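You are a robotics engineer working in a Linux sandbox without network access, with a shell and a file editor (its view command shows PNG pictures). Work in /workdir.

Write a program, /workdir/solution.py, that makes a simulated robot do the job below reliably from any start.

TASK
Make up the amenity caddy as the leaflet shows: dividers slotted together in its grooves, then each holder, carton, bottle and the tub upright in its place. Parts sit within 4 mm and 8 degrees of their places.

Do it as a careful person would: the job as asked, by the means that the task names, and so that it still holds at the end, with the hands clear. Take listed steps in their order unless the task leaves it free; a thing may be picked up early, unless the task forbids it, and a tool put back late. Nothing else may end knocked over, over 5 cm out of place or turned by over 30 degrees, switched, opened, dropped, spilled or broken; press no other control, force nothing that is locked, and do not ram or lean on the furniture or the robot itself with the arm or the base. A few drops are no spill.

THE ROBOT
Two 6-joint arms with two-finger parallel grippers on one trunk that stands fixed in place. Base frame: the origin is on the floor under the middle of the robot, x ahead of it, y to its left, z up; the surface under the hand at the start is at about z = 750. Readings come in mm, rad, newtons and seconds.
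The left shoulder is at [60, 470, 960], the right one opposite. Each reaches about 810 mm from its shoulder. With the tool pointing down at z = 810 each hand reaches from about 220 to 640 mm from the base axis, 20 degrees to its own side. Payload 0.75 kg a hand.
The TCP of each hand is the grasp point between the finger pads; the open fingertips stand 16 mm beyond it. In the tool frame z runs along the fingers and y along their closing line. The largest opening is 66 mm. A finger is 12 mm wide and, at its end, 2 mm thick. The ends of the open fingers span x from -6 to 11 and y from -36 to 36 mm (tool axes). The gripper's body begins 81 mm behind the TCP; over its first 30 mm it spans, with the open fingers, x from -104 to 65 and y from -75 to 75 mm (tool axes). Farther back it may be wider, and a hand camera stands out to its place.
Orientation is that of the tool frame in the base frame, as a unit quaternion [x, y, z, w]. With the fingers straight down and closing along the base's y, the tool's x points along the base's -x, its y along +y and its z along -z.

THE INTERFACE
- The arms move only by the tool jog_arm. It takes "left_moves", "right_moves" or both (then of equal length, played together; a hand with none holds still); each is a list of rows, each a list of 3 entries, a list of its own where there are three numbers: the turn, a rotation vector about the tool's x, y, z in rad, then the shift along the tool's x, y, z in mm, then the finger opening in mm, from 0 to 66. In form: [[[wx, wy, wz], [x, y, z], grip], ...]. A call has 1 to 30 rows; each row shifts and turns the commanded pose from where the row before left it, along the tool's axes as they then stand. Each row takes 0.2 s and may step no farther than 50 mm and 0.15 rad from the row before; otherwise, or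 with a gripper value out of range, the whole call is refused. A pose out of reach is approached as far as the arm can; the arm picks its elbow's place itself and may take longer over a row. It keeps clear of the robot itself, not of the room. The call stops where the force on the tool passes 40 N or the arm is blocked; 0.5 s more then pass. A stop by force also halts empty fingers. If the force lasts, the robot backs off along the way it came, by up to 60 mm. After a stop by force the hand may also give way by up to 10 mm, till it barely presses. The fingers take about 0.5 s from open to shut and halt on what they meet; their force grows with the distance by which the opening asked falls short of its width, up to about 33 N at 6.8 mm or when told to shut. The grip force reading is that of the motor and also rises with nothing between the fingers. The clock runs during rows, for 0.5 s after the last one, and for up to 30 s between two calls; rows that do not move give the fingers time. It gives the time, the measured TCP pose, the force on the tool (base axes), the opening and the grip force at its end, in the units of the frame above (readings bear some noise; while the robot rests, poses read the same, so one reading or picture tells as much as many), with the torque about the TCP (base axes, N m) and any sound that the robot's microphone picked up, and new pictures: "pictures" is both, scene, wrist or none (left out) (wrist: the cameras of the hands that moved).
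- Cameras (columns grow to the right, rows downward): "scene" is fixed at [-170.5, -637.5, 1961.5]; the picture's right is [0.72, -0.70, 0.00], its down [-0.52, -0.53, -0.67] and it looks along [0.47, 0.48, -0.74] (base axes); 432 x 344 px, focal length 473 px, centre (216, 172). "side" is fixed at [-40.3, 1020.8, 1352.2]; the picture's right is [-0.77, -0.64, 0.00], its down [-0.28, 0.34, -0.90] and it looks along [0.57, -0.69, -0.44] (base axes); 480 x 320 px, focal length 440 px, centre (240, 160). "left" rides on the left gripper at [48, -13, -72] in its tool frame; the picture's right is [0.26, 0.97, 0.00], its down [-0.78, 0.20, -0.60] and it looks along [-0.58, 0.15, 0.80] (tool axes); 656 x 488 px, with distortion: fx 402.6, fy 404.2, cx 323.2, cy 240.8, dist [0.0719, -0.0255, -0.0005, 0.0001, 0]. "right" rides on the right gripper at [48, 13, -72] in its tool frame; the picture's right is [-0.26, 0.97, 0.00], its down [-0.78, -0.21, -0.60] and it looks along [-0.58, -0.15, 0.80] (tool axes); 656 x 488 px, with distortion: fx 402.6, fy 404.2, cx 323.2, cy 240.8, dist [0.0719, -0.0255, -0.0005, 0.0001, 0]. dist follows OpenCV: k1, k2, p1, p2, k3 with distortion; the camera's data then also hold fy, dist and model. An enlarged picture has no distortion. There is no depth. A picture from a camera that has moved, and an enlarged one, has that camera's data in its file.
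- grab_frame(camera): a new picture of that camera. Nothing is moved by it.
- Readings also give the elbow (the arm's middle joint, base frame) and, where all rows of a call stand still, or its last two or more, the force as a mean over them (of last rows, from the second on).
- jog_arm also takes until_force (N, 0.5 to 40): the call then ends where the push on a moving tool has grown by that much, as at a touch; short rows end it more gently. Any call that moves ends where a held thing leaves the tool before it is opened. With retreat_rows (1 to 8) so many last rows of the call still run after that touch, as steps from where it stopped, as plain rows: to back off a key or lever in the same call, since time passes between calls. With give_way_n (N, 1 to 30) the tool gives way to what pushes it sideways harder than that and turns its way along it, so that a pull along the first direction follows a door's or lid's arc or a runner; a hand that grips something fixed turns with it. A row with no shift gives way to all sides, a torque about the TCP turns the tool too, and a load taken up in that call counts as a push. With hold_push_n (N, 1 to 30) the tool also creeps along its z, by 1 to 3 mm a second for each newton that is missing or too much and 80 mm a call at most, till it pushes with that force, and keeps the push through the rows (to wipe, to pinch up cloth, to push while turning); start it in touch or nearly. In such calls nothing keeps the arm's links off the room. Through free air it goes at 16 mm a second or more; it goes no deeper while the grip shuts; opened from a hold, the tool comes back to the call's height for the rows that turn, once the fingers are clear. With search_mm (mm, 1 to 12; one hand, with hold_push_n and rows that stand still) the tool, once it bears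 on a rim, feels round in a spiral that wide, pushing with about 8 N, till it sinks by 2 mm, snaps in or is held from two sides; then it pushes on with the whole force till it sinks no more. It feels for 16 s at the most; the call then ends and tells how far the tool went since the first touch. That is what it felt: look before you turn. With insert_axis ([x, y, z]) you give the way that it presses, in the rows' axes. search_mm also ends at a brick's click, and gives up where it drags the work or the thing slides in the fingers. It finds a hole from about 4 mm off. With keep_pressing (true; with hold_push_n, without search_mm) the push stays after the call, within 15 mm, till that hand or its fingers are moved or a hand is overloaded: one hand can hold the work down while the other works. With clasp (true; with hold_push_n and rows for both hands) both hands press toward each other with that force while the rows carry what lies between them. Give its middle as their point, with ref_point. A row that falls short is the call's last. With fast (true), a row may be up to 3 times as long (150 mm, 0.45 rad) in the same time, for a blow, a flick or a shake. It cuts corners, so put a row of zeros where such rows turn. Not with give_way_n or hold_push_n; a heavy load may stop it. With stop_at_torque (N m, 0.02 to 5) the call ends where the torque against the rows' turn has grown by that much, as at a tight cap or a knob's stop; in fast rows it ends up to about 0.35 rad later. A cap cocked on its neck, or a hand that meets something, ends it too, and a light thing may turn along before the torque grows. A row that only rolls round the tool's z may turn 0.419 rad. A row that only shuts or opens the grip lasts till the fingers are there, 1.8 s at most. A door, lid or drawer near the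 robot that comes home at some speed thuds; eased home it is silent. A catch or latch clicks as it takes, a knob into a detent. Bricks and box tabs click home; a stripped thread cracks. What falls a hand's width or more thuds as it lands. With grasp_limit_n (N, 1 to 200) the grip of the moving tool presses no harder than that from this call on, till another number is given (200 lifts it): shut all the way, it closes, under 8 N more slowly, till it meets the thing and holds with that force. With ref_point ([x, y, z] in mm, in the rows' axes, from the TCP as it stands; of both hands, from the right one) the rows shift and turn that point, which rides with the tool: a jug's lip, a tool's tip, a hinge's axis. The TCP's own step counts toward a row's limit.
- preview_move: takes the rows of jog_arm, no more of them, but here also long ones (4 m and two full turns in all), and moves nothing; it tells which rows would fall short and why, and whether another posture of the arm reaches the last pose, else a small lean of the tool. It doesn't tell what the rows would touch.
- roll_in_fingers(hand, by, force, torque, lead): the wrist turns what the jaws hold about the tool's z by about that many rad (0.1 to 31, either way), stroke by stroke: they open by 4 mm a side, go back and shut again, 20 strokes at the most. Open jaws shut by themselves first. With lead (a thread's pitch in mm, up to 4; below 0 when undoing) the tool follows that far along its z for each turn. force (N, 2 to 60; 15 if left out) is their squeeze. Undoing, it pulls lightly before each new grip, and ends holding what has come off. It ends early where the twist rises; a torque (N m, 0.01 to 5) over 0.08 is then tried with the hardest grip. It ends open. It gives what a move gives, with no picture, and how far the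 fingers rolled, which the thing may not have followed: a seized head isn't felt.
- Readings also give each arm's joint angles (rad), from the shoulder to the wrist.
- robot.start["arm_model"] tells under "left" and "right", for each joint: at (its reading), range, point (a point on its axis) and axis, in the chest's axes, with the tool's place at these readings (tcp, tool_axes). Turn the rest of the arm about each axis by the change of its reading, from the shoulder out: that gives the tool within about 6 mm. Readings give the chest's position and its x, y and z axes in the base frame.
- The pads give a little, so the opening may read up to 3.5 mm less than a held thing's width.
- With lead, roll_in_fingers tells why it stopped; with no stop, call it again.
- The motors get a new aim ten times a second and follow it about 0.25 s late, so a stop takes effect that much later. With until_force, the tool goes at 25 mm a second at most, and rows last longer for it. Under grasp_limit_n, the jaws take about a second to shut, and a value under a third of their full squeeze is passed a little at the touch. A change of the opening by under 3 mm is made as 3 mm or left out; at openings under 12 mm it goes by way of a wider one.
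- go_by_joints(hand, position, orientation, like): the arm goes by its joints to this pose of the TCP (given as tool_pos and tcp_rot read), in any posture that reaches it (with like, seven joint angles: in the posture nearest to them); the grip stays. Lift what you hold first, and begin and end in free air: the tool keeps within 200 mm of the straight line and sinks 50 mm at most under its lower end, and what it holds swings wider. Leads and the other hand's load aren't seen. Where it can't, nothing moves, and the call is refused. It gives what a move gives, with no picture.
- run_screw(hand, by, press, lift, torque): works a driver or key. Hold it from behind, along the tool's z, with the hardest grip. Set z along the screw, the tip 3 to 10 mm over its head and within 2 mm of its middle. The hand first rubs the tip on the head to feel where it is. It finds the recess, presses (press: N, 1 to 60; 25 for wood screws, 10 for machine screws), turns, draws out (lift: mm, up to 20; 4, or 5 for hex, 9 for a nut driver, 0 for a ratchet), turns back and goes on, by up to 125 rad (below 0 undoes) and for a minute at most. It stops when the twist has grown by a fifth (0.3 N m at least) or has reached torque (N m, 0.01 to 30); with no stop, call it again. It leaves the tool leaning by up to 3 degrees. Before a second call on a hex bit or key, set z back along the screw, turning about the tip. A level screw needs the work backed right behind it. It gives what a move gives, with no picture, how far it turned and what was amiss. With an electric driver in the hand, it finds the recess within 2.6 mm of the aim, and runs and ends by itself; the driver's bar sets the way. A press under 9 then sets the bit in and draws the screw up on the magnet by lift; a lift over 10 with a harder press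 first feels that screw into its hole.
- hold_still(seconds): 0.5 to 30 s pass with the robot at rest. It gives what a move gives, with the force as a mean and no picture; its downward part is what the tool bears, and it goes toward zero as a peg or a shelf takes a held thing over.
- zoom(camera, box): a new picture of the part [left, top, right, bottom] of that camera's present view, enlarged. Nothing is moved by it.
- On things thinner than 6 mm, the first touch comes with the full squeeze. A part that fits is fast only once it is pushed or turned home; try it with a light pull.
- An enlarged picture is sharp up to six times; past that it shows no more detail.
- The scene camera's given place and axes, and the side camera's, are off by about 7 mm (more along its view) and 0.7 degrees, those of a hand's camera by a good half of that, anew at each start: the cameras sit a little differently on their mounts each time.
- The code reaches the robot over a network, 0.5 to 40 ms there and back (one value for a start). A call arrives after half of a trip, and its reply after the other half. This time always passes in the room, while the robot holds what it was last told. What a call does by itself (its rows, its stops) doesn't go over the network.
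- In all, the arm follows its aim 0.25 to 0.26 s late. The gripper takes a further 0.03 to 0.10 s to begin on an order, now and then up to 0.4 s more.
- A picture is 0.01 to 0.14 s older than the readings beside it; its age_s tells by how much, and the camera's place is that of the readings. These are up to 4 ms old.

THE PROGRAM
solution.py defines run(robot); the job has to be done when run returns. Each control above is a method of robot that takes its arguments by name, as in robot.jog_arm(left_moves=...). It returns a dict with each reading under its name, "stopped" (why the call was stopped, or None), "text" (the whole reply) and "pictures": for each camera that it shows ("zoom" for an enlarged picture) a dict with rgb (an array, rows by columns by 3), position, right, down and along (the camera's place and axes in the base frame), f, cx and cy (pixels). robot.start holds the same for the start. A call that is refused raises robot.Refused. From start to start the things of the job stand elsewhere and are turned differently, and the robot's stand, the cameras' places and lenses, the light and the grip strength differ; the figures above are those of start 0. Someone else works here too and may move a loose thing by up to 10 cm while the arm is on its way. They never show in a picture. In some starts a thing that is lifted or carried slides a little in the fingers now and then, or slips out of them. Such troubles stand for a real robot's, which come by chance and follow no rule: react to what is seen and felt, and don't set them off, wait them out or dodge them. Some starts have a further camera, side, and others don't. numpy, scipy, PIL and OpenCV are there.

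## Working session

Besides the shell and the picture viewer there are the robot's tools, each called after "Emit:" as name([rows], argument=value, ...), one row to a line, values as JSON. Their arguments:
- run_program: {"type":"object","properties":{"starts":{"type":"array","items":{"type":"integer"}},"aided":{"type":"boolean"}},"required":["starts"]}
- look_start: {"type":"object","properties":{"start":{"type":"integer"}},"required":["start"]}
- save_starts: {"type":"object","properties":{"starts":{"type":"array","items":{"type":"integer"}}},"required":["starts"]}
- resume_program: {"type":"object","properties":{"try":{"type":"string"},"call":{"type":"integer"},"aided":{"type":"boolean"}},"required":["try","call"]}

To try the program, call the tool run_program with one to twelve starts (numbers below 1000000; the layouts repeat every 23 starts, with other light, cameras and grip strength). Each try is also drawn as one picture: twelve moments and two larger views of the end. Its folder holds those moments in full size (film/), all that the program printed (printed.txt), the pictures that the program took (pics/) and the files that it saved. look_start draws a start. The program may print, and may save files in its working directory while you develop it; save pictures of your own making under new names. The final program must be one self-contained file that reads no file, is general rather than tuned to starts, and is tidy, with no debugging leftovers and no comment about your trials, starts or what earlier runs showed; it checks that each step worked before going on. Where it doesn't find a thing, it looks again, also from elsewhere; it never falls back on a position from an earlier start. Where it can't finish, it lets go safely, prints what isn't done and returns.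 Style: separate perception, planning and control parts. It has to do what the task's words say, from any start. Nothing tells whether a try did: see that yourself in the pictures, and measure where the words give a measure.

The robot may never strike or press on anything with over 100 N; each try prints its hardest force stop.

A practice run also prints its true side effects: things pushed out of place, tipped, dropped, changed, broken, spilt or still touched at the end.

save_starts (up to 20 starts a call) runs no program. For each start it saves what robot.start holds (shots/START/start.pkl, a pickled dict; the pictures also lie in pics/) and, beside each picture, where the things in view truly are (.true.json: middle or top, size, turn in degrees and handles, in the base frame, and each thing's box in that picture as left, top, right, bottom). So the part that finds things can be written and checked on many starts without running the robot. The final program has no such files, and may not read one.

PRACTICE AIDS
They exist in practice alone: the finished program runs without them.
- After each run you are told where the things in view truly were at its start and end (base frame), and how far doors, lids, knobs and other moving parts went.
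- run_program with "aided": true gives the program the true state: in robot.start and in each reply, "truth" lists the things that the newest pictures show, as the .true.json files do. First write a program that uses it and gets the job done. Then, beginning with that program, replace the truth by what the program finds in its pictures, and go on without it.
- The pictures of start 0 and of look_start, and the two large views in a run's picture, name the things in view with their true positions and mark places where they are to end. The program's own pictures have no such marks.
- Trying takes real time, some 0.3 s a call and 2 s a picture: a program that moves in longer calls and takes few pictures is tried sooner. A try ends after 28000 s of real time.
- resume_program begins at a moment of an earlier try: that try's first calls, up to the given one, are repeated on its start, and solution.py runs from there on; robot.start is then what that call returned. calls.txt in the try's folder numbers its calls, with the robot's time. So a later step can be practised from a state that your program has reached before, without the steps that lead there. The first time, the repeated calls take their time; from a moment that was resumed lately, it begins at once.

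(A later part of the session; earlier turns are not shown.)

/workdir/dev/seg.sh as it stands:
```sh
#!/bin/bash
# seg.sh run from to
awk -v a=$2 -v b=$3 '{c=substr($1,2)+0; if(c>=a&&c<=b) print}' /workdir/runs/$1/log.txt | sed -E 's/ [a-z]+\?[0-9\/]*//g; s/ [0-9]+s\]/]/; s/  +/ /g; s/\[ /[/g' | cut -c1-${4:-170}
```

```bash
cd /workdir && cat src/f_control.py src/d_belief.py
```

```text
# ======================================================================================
# Control: moving soft arms to exact poses
# ======================================================================================

JOINT_PLAY, TREMOR = np.array([3.0, 18.0, 8.0, 3.0, 5.0, 3.0]) / 1000, 0.002
ROW_LIMIT, LONGEST_SHIFT, LONGEST_TURN = 30, 48.0, 0.145
BRISK, GENTLE = 40.0, 10.0


class Slipped(Exception):
    """A held part has left the fingers."""


class Arm:
    """One arm as the motors see it.

    Friction holds each joint until its aim is some way ahead. The middle and the half width
    of that dead band are learnt from every free move, and aims are set ahead accordingly.
    """

    def __init__(self, hand, reply):
        self.hand = hand
        self.read(reply)
        self.aim, self.grip, self.holding = self.pose, WIDEST, 0.0
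        self.band = np.c_[np.zeros(6), JOINT_PLAY]
        self.doubt = np.array([np.diag([play, 0.3 * play]) ** 2 for play in JOINT_PLAY])
        self.way = np.zeros(6)

    def read(self, reply):
        rotation = Rotation.from_quat(reply[self.hand + '_tcp_rot']).as_matrix()
        self.pose = frame(rotation, reply[self.hand + '_tool_pos'])
        self.joints = joints_for(self.hand, self.pose)
        self.opening = float(reply[self.hand + '_opening'])

    def rows_along(self, path):
        """Rows that lead the joints along a path of joint angles, one row or more for each."""
        rows, before = [], self.joints
        for joints in path:
            step, before = joints - before, joints
            self.way = np.where(np.abs(step) > 1e-4, np.sign(step), 0)
            rows += self.rows_to(tool_at(self.hand, joints + self.band[:, 0] + self.way * self.band[:, 1]))
        return rows

    def rows_to(self, aim):
        turn, shift = turn_of(self.aim[:3, :3].T @ aim[:3, :3]), aim[:3, 3] - self.aim[:3, 3]
        count = int(max(np.linalg.norm(turn) / LONGEST_TURN, np.linalg.norm(shift) / LONGEST_SHIFT)) + 1
        rows = [[(turn / count).tolist(), (shift @ self.aim[:3, :3] @ spin(turn * index / count) / count).tolist(),
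                 self.grip] for index in range(count)]
        self.aim = aim
        return rows

    def still_rows(self, count):
        return [[[0.0] * 3, [0.0] * 3, self.grip]] * count

    def learn(self, travel):
        """After a free move of so many rad, the joints that moved rest at one end of their dead bands."""
        lag = joints_for(self.hand, self.aim) - self.joints
        for joint in np.flatnonzero(self.way):
            drift = JOINT_PLAY[joint] * min(travel + 0.03, 0.6)
            doubt = self.doubt[joint] + np.diag([drift, 0.3 * drift]) ** 2
            end = np.array([1.0, self.way[joint]])
            gain = doubt @ end / (end @ doubt @ end + TREMOR ** 2)
            self.band[joint] += gain * (lag[joint] - end @ self.band[joint])
            self.doubt[joint] = doubt - np.outer(gain, end @ doubt)
        self.band[:, 1] = np.clip(self.band[:, 1], 0.3 * JOINT_PLAY, 2.5 * JOINT_PLAY)

    def lose_aim(self):
        """A call that was cut short leaves the aim about where the tool is."""
        self.aim, self.way = self.pose, np.zeros(6)
        self.doubt[:, 0, 0] += JOINT_PLAY ** 2


class Rig:
    """The robot as the job uses it: moves to true poses, grips, and looks that keep the belief up to date."""

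    def __init__(self, robot):
        self.robot, pictures = robot, robot.start['pictures']
        self.arms = {hand: Arm(hand, robot.start) for hand in HANDS}
        self.gains = {hand: white_balance(pictures[hand]['rgb']) for hand in HANDS}
        self.views = {hand: View(pictures[hand], self.gains[hand]) for hand in HANDS}
        self.belief = Belief({hand: self.arms[hand].pose for hand in HANDS},
                             {hand: self.views[hand].pose for hand in HANDS})
        self.calibrations = dict.fromkeys(HANDS, 0)

    def note(self, reply):
        for hand, arm in self.arms.items():
            arm.read(reply)
            self.belief.readings[hand], self.belief.openings[hand] = arm.pose, round(2 * arm.opening) / 2

    def send(self, rows, **options):
        """Play each hand's rows. False if the robot stopped them."""
        count = max(map(len, rows.values())) + 1
        rows = {hand: moves + self.arms[hand].still_rows(count - len(moves)) for hand, moves in rows.items()}
        for first in range(0, count, ROW_LIMIT):
            moves = {hand + '_moves': moves[first:first + ROW_LIMIT] for hand, moves in rows.items()}
            reply = self.robot.jog_arm(**moves, **options)
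            self.note(reply)
            for hand in rows:
                if reply['stopped'] or hand + ' hand out of reach' in reply['text']:
                    self.arms[hand].lose_aim()
            if reply['stopped']:
                self.note(self.robot.hold_still(seconds=1))
            self.check_loads()
            if reply['stopped']:
                return False
        return True

    def check_loads(self):
        for hand, arm in self.arms.items():
            if self.belief.load(hand) and arm.opening < 0.5 * arm.holding:
                raise Slipped(hand)

    def follow(self, paths, free):
        """Lead each hand's joints along a path. free tells that nothing should be in touch at the end."""
        before = {hand: self.arms[hand].joints for hand in paths}
        done = self.send({hand: self.arms[hand].rows_along(path) for hand, path in paths.items()})
        for hand in paths if done and free else ():
            self.arms[hand].learn(np.abs(self.arms[hand].joints - before[hand]).max())
        return done

    def move(self, routes, pace=BRISK, free=True):
        """Lead each hand through its tool poses."""
        paths = {}
        for hand, tools in routes.items():
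            poses = [self.arms[hand].pose] + [self.belief.as_read(hand, tool) for tool in tools]
            paths[hand] = [joints for leg in zip(poses, poses[1:]) for joints in passage(hand, *leg, pace)]
        return self.follow(paths, free)

    def stir(self, hand, tool, radius):
        """Sink to a pose and circle there, so that an edge that bears on a rim slides off it."""
        start, goal = self.arms[hand].pose, self.belief.as_read(hand, tool)
        sinking = [nudged(start, twist_between(start, goal) * share) for share in (0.3, 0.6, 0.85, 1)]
        angles = np.arange(1, 17) * np.pi / 4
        circling = [shifted(goal, radius * min(0.4 + angle / 12, 1) * spin(Z * angle)[:, 0]) for angle in angles]
        return self.follow({hand: [joints_for(hand, pose) for pose in sinking + circling + [goal]]}, free=False)

    def travel(self, hand, goal, steps=3):
        """Take a hand over the top of everything to a goal, or with 2 steps to a place above it."""
        if not passes_other_arm(self.belief, hand, goal):
            self.rest(other_hand(hand))
        return any(self.move({hand: route(self.belief, hand, goal)[:steps]}) for _ in range(2))

    def rest(self, *hands):
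        """Take hands out of the way."""
        away = [hand for hand in hands if np.linalg.norm(self.miss(hand, RESTS[hand])) > 40]
        if away:
            self.move({hand: route(self.belief, hand, RESTS[hand]) for hand in away})

    def rise(self, hand, height, pace=2 * GENTLE):
        self.move({hand: [shifted(self.belief.pose(hand), Z * height)]}, pace)

    def miss(self, hand, tool):
        return self.belief.pose(hand)[:3, 3] - tool[:3, 3]

    def settle(self, hand, tool, tolerance, tries=3):
        """Go to a pose nearby and correct until the tool rests within the tolerance of it."""
        for _ in range(tries):
            if np.linalg.norm(self.miss(hand, tool) * (1, 1, 0.5)) > tolerance:
                self.move({hand: [tool]}, GENTLE)

    def drag(self, hand, tool):
        """Move something heavy along the table, making up for how far the soft arm lags."""
        self.move({hand: [tool]}, 1.5 * GENTLE, free=False)
        lag = self.miss(hand, tool) * (1, 1, 0)
        self.move({hand: [shifted(tool, -unit(lag) * min(np.linalg.norm(lag), 15))]}, GENTLE, free=False)
        self.relax(hand)

    def relax(self, hand):
        """Stop pushing on whatever the hand touches."""
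        self.follow({hand: [self.arms[hand].joints]}, free=False)

    def grip(self, hand, opening, squeeze=200):
        """Open or shut the fingers, with at most that force; gives the opening that they come to."""
        arm = self.arms[hand]
        arm.grip = float(opening)
        self.send({hand: arm.still_rows(1)}, grasp_limit_n=squeeze)
        arm.holding = arm.opening
        return arm.opening

    def look(self, hand, wanted=()):
        """Take a picture and check the things in it. Gives for each whether it is where it was thought to be."""
        belief = self.belief
        view = self.views[hand] = View(self.robot.grab_frame(camera=hand)['pictures'][hand], self.gains[hand])
        belief.sway(hand)
        if self.calibrations[hand] < 4 and belief.openings[hand] > WIDEST - 3:
            self.calibrations[hand] += bool(belief.observe(view, hand, hand, SURE_FIT))
        return belief.review(view, hand, wanted)


# ======================================================================================
# Perception, part 2: what all pictures tell together
# ======================================================================================

ARM_BIAS, ARM_SWAY, CAMERA_MOUNT = spread(2.5 * DEG, 6), spread(0.7 * DEG, 2.5), spread(0.35 * DEG, 4)
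SWAY_LENGTH = 300.0
STANDING = spread(np.array([0.2, 0.2, 4]) * DEG, (7, 7, 0.3))
NUDGED = spread(np.array([0.3, 0.3, 1.5]) * DEG, (2, 2, 0.5))
SWIVELLED, SLID = spread(np.array([0.7, 3.5, 0.7]) * DEG, (1.5, 0.3, 1.5)), spread(0, (2.5, 0.2, 2.5))
END_FOR_END = upright((0, 0, 0), np.pi)
SURE_FIT, GOOD_FIT, POOR_FIT, ENOUGH_EDGES = 0.78, 0.55, 0.4, 14


class Belief:
    """A Kalman filter over the things' poses, the cameras' mounts and the errors of the arms' readings.

    Each pose is kept in the frame of its parent: the base (None), a hand or another thing. An
    arm's error is a fixed bias plus a sway that changes as the arm moves.
    """

    def __init__(self, readings, cameras):
        keys = [(hand, kind) for hand in HANDS for kind in ('bias', 'sway', 'camera')] + list(THINGS)
        self.slots = {key: slice(6 * index, 6 * index + 6) for index, key in enumerate(keys)}
        self.covariance = np.zeros((6 * len(keys), 6 * len(keys)))
        self.poses, self.parents, self.errors, self.facing = {}, {}, {}, {}
        self.readings, self.swayed_at = dict(readings), dict(readings)
        self.openings = dict.fromkeys(HANDS, WIDEST)
        for hand in HANDS:
            self.put((hand, 'camera'), inverse(readings[hand]) @ cameras[hand], CAMERA_MOUNT, hand)
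            for kind, doubt in (('bias', ARM_BIAS), ('sway', ARM_SWAY)):
                self.errors[hand, kind] = np.zeros(6)
                self.loosen((hand, kind), doubt)

    def put(self, key, pose, doubt, parent=None):
        self.poses[key], self.parents[key] = pose, parent
        self.covariance[self.slots[key]] = self.covariance[:, self.slots[key]] = 0
        self.loosen(key, doubt)

    def forget(self, name):
        self.poses.pop(name, None)
        self.facing.pop(name, None)

    def loosen(self, key, doubt):
        self.covariance[self.slots[key], self.slots[key]] += doubt

    def sway(self, hand):
        """Let an arm's error change by as much as the way since its last picture allows."""
        moved = twist_between(self.swayed_at[hand], self.readings[hand])
        kept = np.exp(-(moved[3:] @ moved[3:] + 400 ** 2 * moved[:3] @ moved[:3]) / SWAY_LENGTH ** 2)
        slot = self.slots[hand, 'sway']
        self.errors[hand, 'sway'] *= kept
        self.covariance[slot] *= kept
        self.covariance[:, slot] *= kept
        self.loosen((hand, 'sway'), ARM_SWAY * (1 - kept ** 2) + spread(0.05 * DEG, 0.15))
        self.swayed_at[hand] = self.readings[hand]

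    def error(self, hand):
        return self.errors[hand, 'bias'] + self.errors[hand, 'sway']

    def as_read(self, hand, tool):
        """The reading at which the tool truly has this pose."""
        return nudged(tool, -self.error(hand))

    def pose(self, key):
        """Where a hand's tool, a camera or a thing is in the base frame."""
        if key in HANDS:
            return nudged(self.readings[key], self.error(key))
        return self.poses[key] if self.parents[key] is None else self.pose(self.parents[key]) @ self.poses[key]

    def slopes(self, key):
        """How that pose's twist follows from the filter's state."""
        slopes = np.zeros((6, len(self.covariance)))
        if key in HANDS:
            slopes[:, self.slots[key, 'bias']] = slopes[:, self.slots[key, 'sway']] = np.eye(6)
        elif self.parents[key] is None:
            slopes[:, self.slots[key]] = np.eye(6)
        else:
            parent = self.pose(self.parents[key])
            slopes = lever(self.pose(key)[:3, 3] - parent[:3, 3]) @ self.slopes(self.parents[key])
            slopes[:, self.slots[key]] = np.kron(np.eye(2), parent[:3, :3])
        return slopes

    def slopes_from(self, key, observer):
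        return self.slopes(key) - lever(self.pose(key)[:3, 3] - self.pose(observer)[:3, 3]) @ self.slopes(observer)

    def doubt_from(self, key, observer):
        slopes = self.slopes_from(key, observer)
        return slopes @ self.covariance @ slopes.T

    def knows(self, key):
        return key is None or key in HANDS or key in self.poses and self.knows(self.parents[key])

    def known(self):
        return [name for name in THINGS if self.knows(name)]

    def loose(self):
        """The known things that stand by themselves."""
        return [name for name in self.known() if self.parents[name] is None]

    def load(self, hand):
        return next((name for name in self.known() if self.parents[name] == hand), None)

    def play(self, name):
        """How a thing may move when it is touched, in its parent's axes. A held one swivels between the pads."""
        if self.parents[name] not in HANDS:
            return NUDGED
        to_foot = lever(self.poses[name][:3, 3] - PAD)
        return to_foot @ SWIVELLED @ to_foot.T

    def body(self, key):
        if key in HANDS:
            return Body(fingertips_shape(self.openings[key]), 'black', self.pose(key), 0)
        return Body(*THINGS[key], self.pose(key), 0)

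    def bodies(self, but=()):
        return [self.body(name) for name in self.known() if name not in but]

    def veil(self, hand, tool=None):
        """A gripper as something that hides things."""
        pose = self.pose(hand) if tool is None else tool
        return Body(gripper_shape(round(self.openings[hand])), 'black', pose, 2)

    def surroundings(self, name):
        """What may hide a thing or lie behind it. Until the trays are found, a part is taken to stand on one."""
        if name in HANDS:
            return []
        bodies = self.bodies(but=[name]) + [self.veil(hand) for hand in HANDS] + [PLATFORM]
        if name in PARTS and not self.knows(TRAY_OF[name]):
            bodies.append(Body(TRAY_GROUND, 'brown', upright((*self.pose(name)[:2, 3], TABLE)), 0))
        return bodies

    def shown(self, view, name):
        """Whether a thing's middle lies well inside a picture and near enough to be measured."""
        middle = carry(self.pose(name), THINGS[name][0].centre)
        return view.shows(view.project(middle), 25) and 0 < (middle - view.eye) @ view.pose[:3, 2] < 600

    def sight(self, view, hand, key, slack, turned=False):
        """Fit a thing to a picture, allowing it that slack (in its parent's axes) beyond the filter's doubt."""
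        view.pose, body = self.pose((hand, 'camera')), self.body(key)
        body = body._replace(pose=body.pose @ END_FOR_END) if turned else body
        axes = np.kron(np.eye(2), self.pose(self.parents[key])[:3, :3]) if self.parents.get(key) else np.eye(6)
        doubt = self.doubt_from(key, (hand, 'camera')) + axes @ slack @ axes.T
        return locate(view, body, self.surroundings(key), doubt)

    def absorb(self, hand, key, sighting, slack):
        """Correct everything by a sighting. One that the filter can't explain means that the thing has moved."""
        information, slopes = sighting.information, self.slopes_from(key, (hand, 'camera'))
        for moved in (False, True):
            weight = np.linalg.solve(np.eye(6) + information @ slopes @ self.covariance @ slopes.T, information)
            if moved or key in HANDS or sighting.twist @ weight @ sighting.twist < 30:
                break
            self.loosen(key, 2 * slack)
        gain = self.covariance @ slopes.T @ weight
        change = gain @ sighting.twist
        self.covariance -= gain @ slopes @ self.covariance
        self.covariance = (self.covariance + self.covariance.T) / 2
        for other, slot in self.slots.items():
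            if other in self.errors:
                self.errors[other] += change[slot]
            elif other in self.poses:
                self.poses[other] = nudged(self.poses[other], change[slot])

    def observe(self, view, hand, key, least=GOOD_FIT, widening=1):
        """Look for a known thing near its place: True if it is there, False if not, None if the view can't tell."""
        slack = np.zeros((6, 6)) if key in HANDS else self.play(key) * widening ** 2
        sighting = self.sight(view, hand, key, slack)
        if sighting is None or sighting.count < ENOUGH_EDGES * (1 + (widening > 1)):
            return None
        if sighting.quality < least:
            return False if sighting.quality < POOR_FIT else None
        if key not in HANDS:
            self.loosen(key, self.play(key) / 400)
        self.absorb(hand, key, sighting, slack)
        return True

    def review(self, view, hand, wanted):
        """Observe all that a picture shows. Sure fits go first, so that a doubtful one can't mislead the rest."""
        view.pose = self.pose((hand, 'camera'))
        names = [name for name in dict.fromkeys([*wanted, *THINGS])
                 if self.knows(name) and (name in wanted or self.shown(view, name))]
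        seen = {name: self.observe(view, hand, name, SURE_FIT) for name in names}
        seen = {name: seen[name] or self.observe(view, hand, name) for name in names}
        return {name: seen[name] or name in wanted and self.observe(view, hand, name, 0.7, 4) or seen[name]
                for name in names}

    def reconsider(self, view, hand, name):
        """A divider or the caddy fits nearly as well slid along itself or turned end for end: try those poses too."""
        along = np.r_[0, 0, 0, self.poses[name][:3, 0]] * THINGS[name][0].size[0] / 10
        slack = np.outer(along, along) + spread(0.2 * DEG, 0.3)
        for turned in (False, True) if name in DIVIDERS else ():
            fit, body = self.sight(view, hand, name, slack, turned), self.body(name)
            if fit and fit.quality > GOOD_FIT and np.linalg.norm(fit.twist[3:]) > 6:
                slid = body._replace(pose=nudged(body.pose @ (END_FOR_END if turned else np.eye(4)), fit.twist))
                if preference(view, slid, body, self.surroundings(name)) > 20:
                    self.loosen(name, slack)
                    self.absorb(hand, name, fit, slack)
                    self.facing[name] = 0
        view.pose, body = self.pose((hand, 'camera')), self.body(name)
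        turned = body._replace(pose=body.pose @ END_FOR_END)
        evidence = self.facing.get(name, 0) + preference(view, body, turned, self.surroundings(name))
        self.facing[name] = abs(evidence)
        if evidence < 0:
            self.poses[name] = self.poses[name] @ END_FOR_END

    def covers(self, names, place):
        """Whether a place on the table lies within the outline of one of these things."""
        return any((np.abs(carry(inverse(body.pose), place)) < body.shape.extent)[:2].all()
                   for body in map(self.body, filter(self.knows, names)))

    def candidates(self, view, name):
        """Poses at which a picture's colours suggest that a thing may stand."""
        shape, paint = THINGS[name]
        veils = [self.veil(hand) for hand in HANDS] + [PLATFORM] + (self.bodies(but=TRAYS) if name in TRAYS else [])
        others = self.bodies(but=TRAYS if name in PARTS else PARTS)
        stock = [self.pose(part)[:3, 3] for part in self.known() if TRAY_OF.get(part) == name]
        yaws = (0, np.pi / 2) if name in TRAYS else (0, np.pi) if shape.period > np.pi else (0,)
        for place in likely_places(view, shape, paint, TABLE + TRAY_FLOOR * (name in PARTS), veils):
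            if overlaps(shape, place, others) or stock and np.linalg.norm(np.mean(stock, axis=0) - place[:3, 3]) > 110:
                continue
            if name in PARTS and all(map(self.knows, TRAYS)):
                place[2, 3] = TABLE + TRAY_FLOOR * self.covers(TRAYS, place[:3, 3])
            yield from (place @ upright((0, 0, 0), yaw) for yaw in yaws)

    def search(self, view, hand, name):
        """Look for a thing all over a picture. True if it is found."""
        view.pose, shape = self.pose((hand, 'camera')), THINGS[name][0]
        least, edges = (0.62, 2 * ENOUGH_EDGES) if name in PARTS else (0.7, 5 * ENOUGH_EDGES)
        best, best_pose = None, None
        for pose in list(self.candidates(view, name)):
            self.put(name, pose, STANDING * (1 if name in PARTS else 4))
            sighting = self.sight(view, hand, name, NUDGED) if self.shown(view, name) else None
            if sighting and sighting.count >= edges and (not best or sighting.quality > best.quality):
                best, best_pose = sighting, pose
            if best and best.quality > 0.93:
                break
        self.forget(name)
        if not best or best.quality < least:
            return False
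        self.put(name, best_pose, STANDING + spread((0, 0, 30 * DEG * (shape.period > 0)), (200, 200, 0)))
        self.absorb(hand, name, best, NUDGED)
        if shape.period > np.pi:
            self.reconsider(view, hand, name)
        return True


def overlaps(shape, pose, bodies):
    """Whether a thing at this pose would share its room with one of the bodies."""
    probes = carry(pose, shape.centre + np.outer([-0.3, 0, 0.3], X * shape.size[0]))
    return any(body.shape.distance(carry(inverse(body.pose), probes)).min() < 4 for body in bodies)
```

```bash
cd /workdir && dev/seg.sh 017_start120 0 60 220 | head -150; ls runs/017_start120 runs/017_start120/pics | head -50
```

```text
[0] ## survey
[1] mv l [330. 330. 980.] miss [-1.6 1.3 1. ] [-0.9 -0.1 -0. ] F [7.1 -3.8 1. ] 
[1] mv r [330. -330. 980.] miss [-1.1 -0.3 -0.6] [-0.1 -0.2 0. ] F [5.4 2.4 -0.4] 
[1] ## find ['long divider', 'first short divider', 'second short divider', 'first holder', 'second holder', 'fittings tray'] [500 330]
[1] ## inspect [500. 330.] 500 ['long divider', 'first short divider', 'second short divider', 'first holder', 'second holder', 'fittings tray']
[2] mv l [279.5 276.4 1126.1] miss [-1.5 -0.9 -1.4] [-0.2 0.1 0.2] F [0. 0.4 -1.7] 
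[3] look l left+91/63~8
[3] search fiho True [547.8 178.1 755. ] 91 f0
[3] search seho True [544.4 298.4 755. ] 91 f0
[3] search fitr True [484.6 238.8 750. ] 91 f0
[3] search lodi True [466.1 239.3 755. ] -89 f107
[3] search fishdi True [404.4 306. 755. ] -89 f39
[3] search seshdi False
[3] ## inspect [489.4 253. ] 450 ['long divider', 'first short divider', 'second short divider', 'first holder', 'second holder', 'fittings tray']
[4] mv l [295.1 291.8 1085.2] miss [-0.8 -1.1 1.4] [-0.6 0.2 0.3] F [2.2 -2.4 2.1] 
[5] look l left+95/63 fitr+96/209~2 lodi+97/173 fishdi+94/75 fiho+94/136 seho+95/122
[5] search seshdi True [407. 170.1 755. ] -89 f22
[5] ## inspect [407. 170.1] 450 ['long divider', 'first short divider', 'second short divider', 'first holder', 'second holder', 'fittings tray']
[6] mv l [242.2 60.1 1085.2] miss [-3.1 -1. -2.9] [0.5 -0.1 0. ] F [-2. 6.9 -5.2] 
[7] look l fitr+85/218~10 lodi+91/177 fishdi+80/54 seshdi+98/59 fiho+96/137 seho+96/134
[7] ## inspect [471. -50.2] 410 ['caddy'] ['left']
[8] mv l [264.2 21.1 1018.9] miss [-3.4 -2.7 -5. ] [0.5 -0.1 0.2] F [0.5 -4.5 1.4] 
[9] look l left+87/63 seshdi+91/37~8 fiho+98/95
[9] search caddy True [515.3 -56.9 750.1] -88 f954
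[9] ## find ['tub', 'dental kit', 'shower cap', 'soap', 'shampoo', 'conditioner', 'shower gel', 'lotion', 'toiletries tray'] [500 -250]
[9] ## inspect [500. -250.] 500 ['tub', 'dental kit', 'shower cap', 'soap', 'shampoo', 'conditioner', 'shower gel', 'lotion', 'toiletries tray']
[10] mv l [330. 330. 980.] miss [0.4 -3.1 -0.4] [-0.6 0.2 0.1] F [-2.5 0.6 -1.5] 
[11] mv r [279.5 -196.4 1126.1] miss [-0.1 0.3 -2.5] [-0.5 -0.1 0.1] F [-1.2 -2.2 -3.4] 
[12] look r caddy+92/299~28
[12] search tub True [484.7 -398.1 755. ] -0 f0
[12] search deki True [417.1 -399.9 755. ] 91 f0
[12] search shca True [416.1 -290.1 755. ] 90 f0
[12] search soap True [496.7 -315.7 755. ] 174 f0
[12] search shamp True [554.1 -372.3 755. ] 0 f0
[12] search condi True [513.6 -254. 755. ] -0 f0
[12] search shge False
[12] search lotio True [553.3 -314.6 755. ] -0 f0
[12] search totr True [484.7 -344. 750. ] 91 f0
[12] ## inspect [490.1 -336.2] 450 ['tub', 'dental kit', 'shower cap', 'soap', 'shampoo', 'conditioner', 'shower gel', 'lotion', 'toiletries tray']
[13] mv r [295.8 -375. 1085.2] miss [-0.8 0.9 1.2] [0.1 0. 0.1] F [2.4 1.9 3.2] 
[14] look r right+93/55~5 caddy+83/74~14 totr+91/193 tub+82/70 deki+100/77 shca+92/88 soap+85/69 shamp+97/56 condi+69/61 lotio+85/50
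[14] search shge True [553.3 -428.5 755. ] -0 f0
[14] ## inspect [553.3 -428.5] 450 ['tub', 'dental kit', 'shower cap', 'soap', 'shampoo', 'conditioner', 'shower gel', 'lotion', 'toiletries tray']
[15] mv r [388.5 -318.6 1085.2] miss [0. -0.9 -0.4] [-0.2 0.3 0.1] F [-4. -2.9 -4.7] 
[16] look r totr+95/88 tub+86/77 deki+100/69 soap+99/72 shamp+95/60 condi+70/49 shge+90/54 lotio+95/40
[16] ## inspect [511.2 -54.7] 410 ['caddy'] ['right']
[17] mv r [343.1 -103.6 1052.5] miss [0.3 -1.1 -2.9] [-0.8 0.1 -0. ] F [-3.4 -5.9 -3.9] 
[18] look r caddy+94/415~2 fitr+97/105 seshdi+81/37 condi+95/63
[18] ## draw_caddy_near
[18] ## take_hold caddy
[19] mv r [458.7 -63.2 859.9] miss [0.3 -1.2 -2.3] [-0.6 0.3 -0. ] F [-1.5 -0.9 1.3] 
[20] look r right+85/55 caddy+75/307 fitr+79/97~12 lodi+88/112 fishdi+88/36 seshdi+85/62 fiho+97/118 seho+95/80
[21] mv r [459.2 -56.9 818.5] miss [-0.8 -3.5 -8. ] [-1.1 0.8 -0.2] F [0.4 -0.3 2. ] 
[22] look r caddy+65/314 lodi+86/62 fiho+94/17
[23] mv r [459.3 -56.9 816.6] miss [-1. -1.6 -5.8] [-0.5 0.2 0.2] F [6.3 5.7 -0.6] 
[24] mv r [459.3 -56.9 816.6] miss [0.2 -1.1 -4.1] [-0.3 0.3 -0. ] F [-2.4 -1. -3.7] 
[25] mv r [459.3 -56.9 816.6] miss [0.4 -1.2 -4.2] [-0.5 -0.1 0. ] F [10.2 8.2 -1.6] 
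[26] mv r [459.3 -56.9 788.6] miss [1. 0.4 2.5] [0.1 -0. -0.2] F [1.3 1.6 2.6] C
[27] mv r [459.3 -56.9 788.6] miss [0.6 0. 0.5] [-0. -0.1 0.3] F [-1.9 -2. 2.6] 
[28] grip r 0 -> 9.7 30.1
[29] mv r [238.2 -54. 788.3] miss [11.1 -4.1 -0.4] [-0.3 -1. -0.9] F [10.5 5.1 -5.3] C
[30] mv r [227.1 -49.9 788.3] miss [10.1 -4.8 -0.3] [-0.2 -0.7 -1.3] F [7.9 3.2 -6.2] C
[32] grip r 32 -> 31.7 0.1
[33] mv r [238.5 -55.6 837.8] miss [1.3 -1.7 -1.7] [-0.4 -0.6 -0.2] F [0.5 -1.2 -5.5] 
[33] ## inspect [290.5 -56.7] 330 ['right']
[34] mv r [186.3 -132.7 987.1] miss [-0.8 0.6 0. ] [0. -0.1 0.1] F [1.7 2. -2.7] 
[35] look r right+88/55 caddy+85/358~7 fitr+98/163 lodi+79/160 fishdi+86/42 seshdi+86/77 fiho+85/127
[36] mv r [330. -330. 980.] miss [-1.6 2. 4.6] [0.8 -0.7 0.1] F [-1.4 0.5 -0.1] 
[36] ## take_hold caddy
[37] mv l [295.1 63.2 860. ] miss [-2.9 -1. -2.5] [0.5 0.2 0.2] F [-3.4 5.7 -1.7] 
[38] look l left+79/63 caddy+85/113~4 fitr+98/110 lodi+82/63 seshdi+79/37
[39] mv l [295.1 62.7 818.3] miss [-2.8 -1.1 -5.4] [0.4 0.4 0. ] F [0.3 -1.4 2.7] 
[40] look l caddy!0/122
[40] #FAILED take_hold
[41] mv l [292.2 61.6 862.9] miss [-0.4 0.7 -6.8] [1.1 -0. 0. ] F [-0.2 0.3 -5.5] 
[41] ## inspect [290.4 -58.2] 330 ['left']
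[42] mv l [186.2 17.8 987.1] miss [-2.4 1.5 -1.7] [0.5 -0.4 0.3] F [-0.8 2.5 -3.1] 
[43] look l caddy!5/397 totr+95/159~11 tub+69/51 deki+89/79~3 shca+94/95 soap+90/59 shamp+96/37 condi+94/61 lotio+94/32
[43] ## lose caddy
[43] search caddy True [259.3 -107.8 750.1] -90 f556
[43] ## take_hold caddy
[44] mv l [262.5 13.2 860. ] miss [-2.4 -1.3 5.5] [-0.4 -0.4 0. ] F [-1.3 2.8 -0.6] 
[45] look l caddy+88/109~2 fitr+99/87 lodi+89/32
[46] mv l [262.8 12.7 818. ] miss [-1.1 -2.4 3.1] [-0.5 0. -0. ] F [0.8 -2.1 3.7] 
[47] look l caddy+91/117
[48] mv l [262.7 12.6 816.1] miss [-0.6 0.2 1. ] [0.1 -0.2 -0.1] F [0. -1.4 3.4] 
[49] mv l [262.7 12.6 788.1] miss [-0.3 -0.7 0.2] [0.2 -0.2 0.2] F [0.9 -0.9 3. ] C
[50] grip l 0 -> 9.7 29.8
[51] mv l [262.4 121. 788. ] miss [-2.4 -4.5 0.4] [-0.3 -0.2 -0.3] F [4.2 -14.2 -7.2] C
[52] mv l [264.9 125.5 788. ] miss [-4.4 -4.8 0.7] [-0.5 -0. -0.4] F [3. -12.9 -5.8] C
[54] grip l 32 -> 31.7 0.0
[55] mv l [259.9 120. 838.6] miss [-0.6 -0.1 0.8] [-0. -0.1 -0. ] F [-0.4 0.3 -4.7] 
[55] ## inspect [256.8 -0.7] 330 ['left']
[56] mv l [152.6 75.3 987.1] miss [-1.2 0.6 -2.1] [0.2 -0.4 0.4] F [0.1 -1.6 -1.9] 
[57] look l caddy+89/271~9 seshdi+85/67~4 deki+85/79 shca+94/94 soap+92/58 condi+93/61
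[57] ## fill
[57] ## install long divider
[57] ## fetch long divider
[57] ## take_hold long divider
[58] mv l [460.3 239.4 854.9] miss [-2.7 -3.1 0.5] [-0.6 0.4 0.2] F [-2.9 1.1 -1.4] 
[59] look l lodi+94/173~6 fitr+99/67 seshdi+83/81 fiho+73/85
[60] mv l [461.1 239. 812.9] miss [-0.6 -2.8 -0.1] [-0.4 0.4 0.3] F [2.1 -0.8 3.9] 
runs/017_start120:
calls.txt
film
film.png
log.pkl
log.txt
pics
printed.txt
solution.py

runs/017_start120/pics:
000_left.json
000_left.png
000_right.json
000_right.png
000_scene.json
000_scene.png
000_side.json
000_side.png
004_left.json
004_left.png
007_left.json
007_left.png
009_left.json
009_left.png
012_left.json
012_left.png
016_right.json
016_right.png
019_right.json
019_right.png
021_right.json
021_right.png
024_right.json
024_right.png
026_right.json
026_right.png
029_right.json
029_right.png
045_right.json
045_right.png
049_left.json
049_left.png
051_left.json
051_left.png
056_left.json
056_left.png
059_left.json
059_left.png
061_left.json
```

```bash
cd /workdir && dev/seg.sh 017_start111 215 330 220 | head -90; cat runs/017_start111/printed.txt | tail -5
```

```text
[215] look l caddy+90/168 fiho+93/187 totr+100/73 lodi+98/51 seshdi+97/39
[215] rel fiho caddy+fiho [0.9 -1.4 28.9] tilt [0.2 -0.1] yaw 0.06 sd [0.24, 0.27, 0.19] h 28.7..29.1
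[215] ## lower
[215] ## sink 0
[216] mv l [329.1 74.6 838.2] miss [-0.8 0.1 -0.1] [-0.3 0. 0.1] F [-0.3 -2.8 2.5] C
[217] mv l [329.1 74.6 830.1] miss [1.1 -1.8 2.8] [-0.5 -0.6 -0. ] F [-1.5 2.1 3.3] C
[218] mv l [329.1 74.6 824.9] miss [0.2 0.1 1.4] [-0.5 -0.1 -0.1] F [1.4 -2.1 3.2] C
[219] mv l [329.1 74.6 818.3] miss [0.2 -0.7 1.1] [-0.1 -0.4 0.1] F [-4. 6.5 0.7] C
[220] mv l [329.1 74.6 814.3] miss [0.5 -0.7 1.9] [-0.4 -0.2 -0.1] F [1.3 -2.2 9.6] C
[222] look r caddy+88/218 fiho+92/53 fitr+99/39 lodi+90/104 fishdi+95/53 seshdi+96/41
[223] look l caddy+85/135 fiho+91/182 lodi+95/92 seshdi+99/41
[223] rel fiho caddy+fiho [0.7 0.2 -0.8] tilt [0.2 -0.3] yaw -0.28 sd [0.21, 0.29, 0.14] h -1.1..-0.5
[223] ## release
[224] grip l 59.0 -> 58.7 0.1
[225] mv l [329.6 74.2 858.1] miss [1.7 0. 2.8] [-0.5 -0.5 0.3] F [0. -0.2 -5.2] 
[226] look r caddy+87/218 fiho+92/96 fitr+99/59 lodi+94/100 fishdi+96/53 seshdi+94/42
[227] look l caddy+89/220 fiho+99/123 totr+99/100 lodi+89/104 seshdi+95/39 shca+98/30
[227] rel fiho caddy+fiho [0.3 -0.2 -0.7] tilt [-0.5 -0. ] yaw -0.10 sd [0.25, 0.23, 0.16] h -1.0..-0.5
[227] ## install second holder
[227] ## fetch second holder
[227] ## take_hold second holder
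[228] mv l [577.1 488.2 868.5] miss [-1.1 -4.7 -2.3] [-1.1 0.2 -0.3] F [1.3 0.3 1.8] 
[229] look l seho+100/114~4
[230] mv l [581.8 483.4 827.1] miss [-2.1 -3. -4.2] [-0.8 0.5 -0.3] F [1.1 -0.6 2.5] 
[231] look l seho+94/183
[232] mv l [581.7 483.4 825.1] miss [-0.5 -2.5 -3. ] [-0.6 0.2 0.2] F [10.7 1.3 -2.5] 
[233] mv l [581.7 483.4 825.1] miss [0.6 -1.9 -0.3] [-0.6 0.2 0.1] F [5.6 0.1 -3.3] 
[234] mv l [581.7 483.4 825.1] miss [-1.2 -1.5 -2.3] [-0.5 0.1 0.3] F [13. 1.2 -3. ] 
[235] mv l [581.7 483.4 807.6] miss [-0.1 -2.4 1.8] [-0.3 -0.1 -0.2] F [1.3 1.4 3.6] C
[236] mv l [581.7 483.4 807.6] miss [-0.1 -2. 0.6] [-0.2 -0.1 -0.2] F [-6.6 0.4 2.3] 
[237] mv l [581.7 483.4 807.6] miss [-0.4 -1.5 0.4] [-0.3 -0. -0. ] F [-10.7 -1.6 0.8] 
[238] grip l 0 -> 52.7 32.4
[239] mv l [581.6 482.5 832.9] miss [-1.1 -1.5 -4.2] [-0.3 0.4 -0.3] F [-0.2 -0.1 -6.2] 
[239] ## approach
[239] ## plan
[240] mv r [210.7 -82.2 906. ] miss [-0.8 0.3 -0.2] [0.1 -0. -0. ] F [0.7 6.6 0.7] 
[241] STOPPED stopped in row 7 (left hand): the held thing left the tool; the commanded pose is now the measured one
[241] TEXT stopped in row 7 (left hand): the held thing left the tool; the commanded pose is now the measured one
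[242] ## lose second holder
[242] ## fetch second holder
[242] ## find ['second holder'] [568.1 455.3]
[242] ## inspect [568.1 455.3] 500 ['second holder']
[243] mv r [330. -330. 980.] miss [-1.6 1.4 -3.2] [0.4 0.4 0.1] F [-1.9 -0.8 -2. ] 
[244] mv l [347.6 401.6 1126.1] miss [-3.7 1.9 6.3] [0.4 -2. 0.5] F [-0.4 0.1 -2.1] 
[245] look l fitr+82/162~8
[245] search seho False
[245] ## inspect [568.1 455.3] 500 ['second holder']
[246] mv l [345.6 499.9 1126.1] miss [-5. 1.6 5.3] [0.5 -1.3 0.5] F [1.3 0.3 -0.4] 
[247] look l fitr+87/206~8
[247] search seho False
[247] ## inspect [568.1 455.3] 500 ['second holder']
[248] mv l [379.2 329.5 1126.1] miss [-3.6 2.5 6.2] [0.6 -1.4 0.4] F [0.3 -0.7 -0.2] 
[249] look l fitr+83/175~6
[249] search seho False
[249] ## inspect [568.1 455.3] 500 ['second holder']
[250] mv l [385.2 589.7 1126.1] miss [-5.4 2.1 6.4] [0.5 -0.9 0.5] F [-1.7 -0.7 -2.5] 
[251] look l fitr+92/231~11
[251] search seho False
[251] ## inspect [500. 480.] 500 ['second holder']
[252] mv l [279.5 426.4 1126.1] miss [-5.4 3.8 8.3] [0.3 -2.6 0.6] F [-1.3 0.9 -0.2] 
[253] look l fitr+88/218~10
[253] search seho False
[253] ## inspect [500. 320.] 500 ['second holder']
[254] mv l [277.5 364.6 1126.1] miss [-4.5 4. 4.5] [0.4 -1.7 1. ] F [-1.3 0.6 -4. ] 
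[255] look l fitr+97/231~5 fiho+100/60~2
[255] search seho False
[255] ## inspect [300. 480.] 500 ['second holder']
[256] mv l [111.1 354.2 1126.1] miss [-0.5 3.7 3.3] [-1.7 -2.2 0.5] F [1.7 1. 1.3] 
[257] look l 
[257] search seho False
[257] ## inspect [300. 320.] 500 ['second holder']
[258] mv l [158. 405.8 1159.1] miss [-4.4 2.6 0. ] [0.2 -1.8 0.8] F [0.7 -0.7 -4.4] 
[259] look l fitr+98/202~13 lodi+62/27 fiho+97/93
[259] search seho False
[259] ## inspect [500. 160.] 500 ['second holder']
[260] mv l [279.5 106.4 1126.1] miss [-0.5 2.6 2.5] [0.6 -1.8 0.6] F [-2.1 4.2 -6. ] 
[261] look l fitr+99/206~9 totr+100/41 shca+96/90 soap+78/17~2
[261] search seho False
[261] ## inspect [300. 160.] 500 ['second holder']
[262] mv l [77.5 204.6 1126.1] miss [-0.4 1.5 3.3] [-0.9 -1.7 0.6] F [-0.2 -1.8 1. ] 
[263] look l caddy+81/192~19 lodi+58/47 fishdi+92/23 fiho+97/97
[263] search seho False
[263] ## inspect [500. 0.] 500 ['second holder']
[264] mv l [170.1 3.7 1029.8] miss [1.9 1.2 -0.3] [0. -1.6 0. ] F [0. 2.5 -1.2] 
[265] look l totr+95/152~9 fiho+97/98 deki+97/33~2 shca+95/92 soap+95/54 shamp+88/27 condi+81/40 lotio+96/41
[265] search seho False
[265] ## inspect [300. 0.] 500 ['second holder']
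[266] mv l [117.2 134.4 1126.1] miss [-0.9 -0.1 1.1] [-0.4 -1.9 0.4] F [1.2 -4.9 3.4] 
[267] look l caddy+83/378~13 lodi+74/103 fishdi+99/23 seshdi+98/36 fiho+96/98
[267] search seho False
Not done: did not find the second holder. Parts not in their places: second holder, tub, soap, shower cap, dental kit, shampoo, conditioner, shower gel, lotion
calls 281 pics 99 sim 414s real 731s cpu 38s
```

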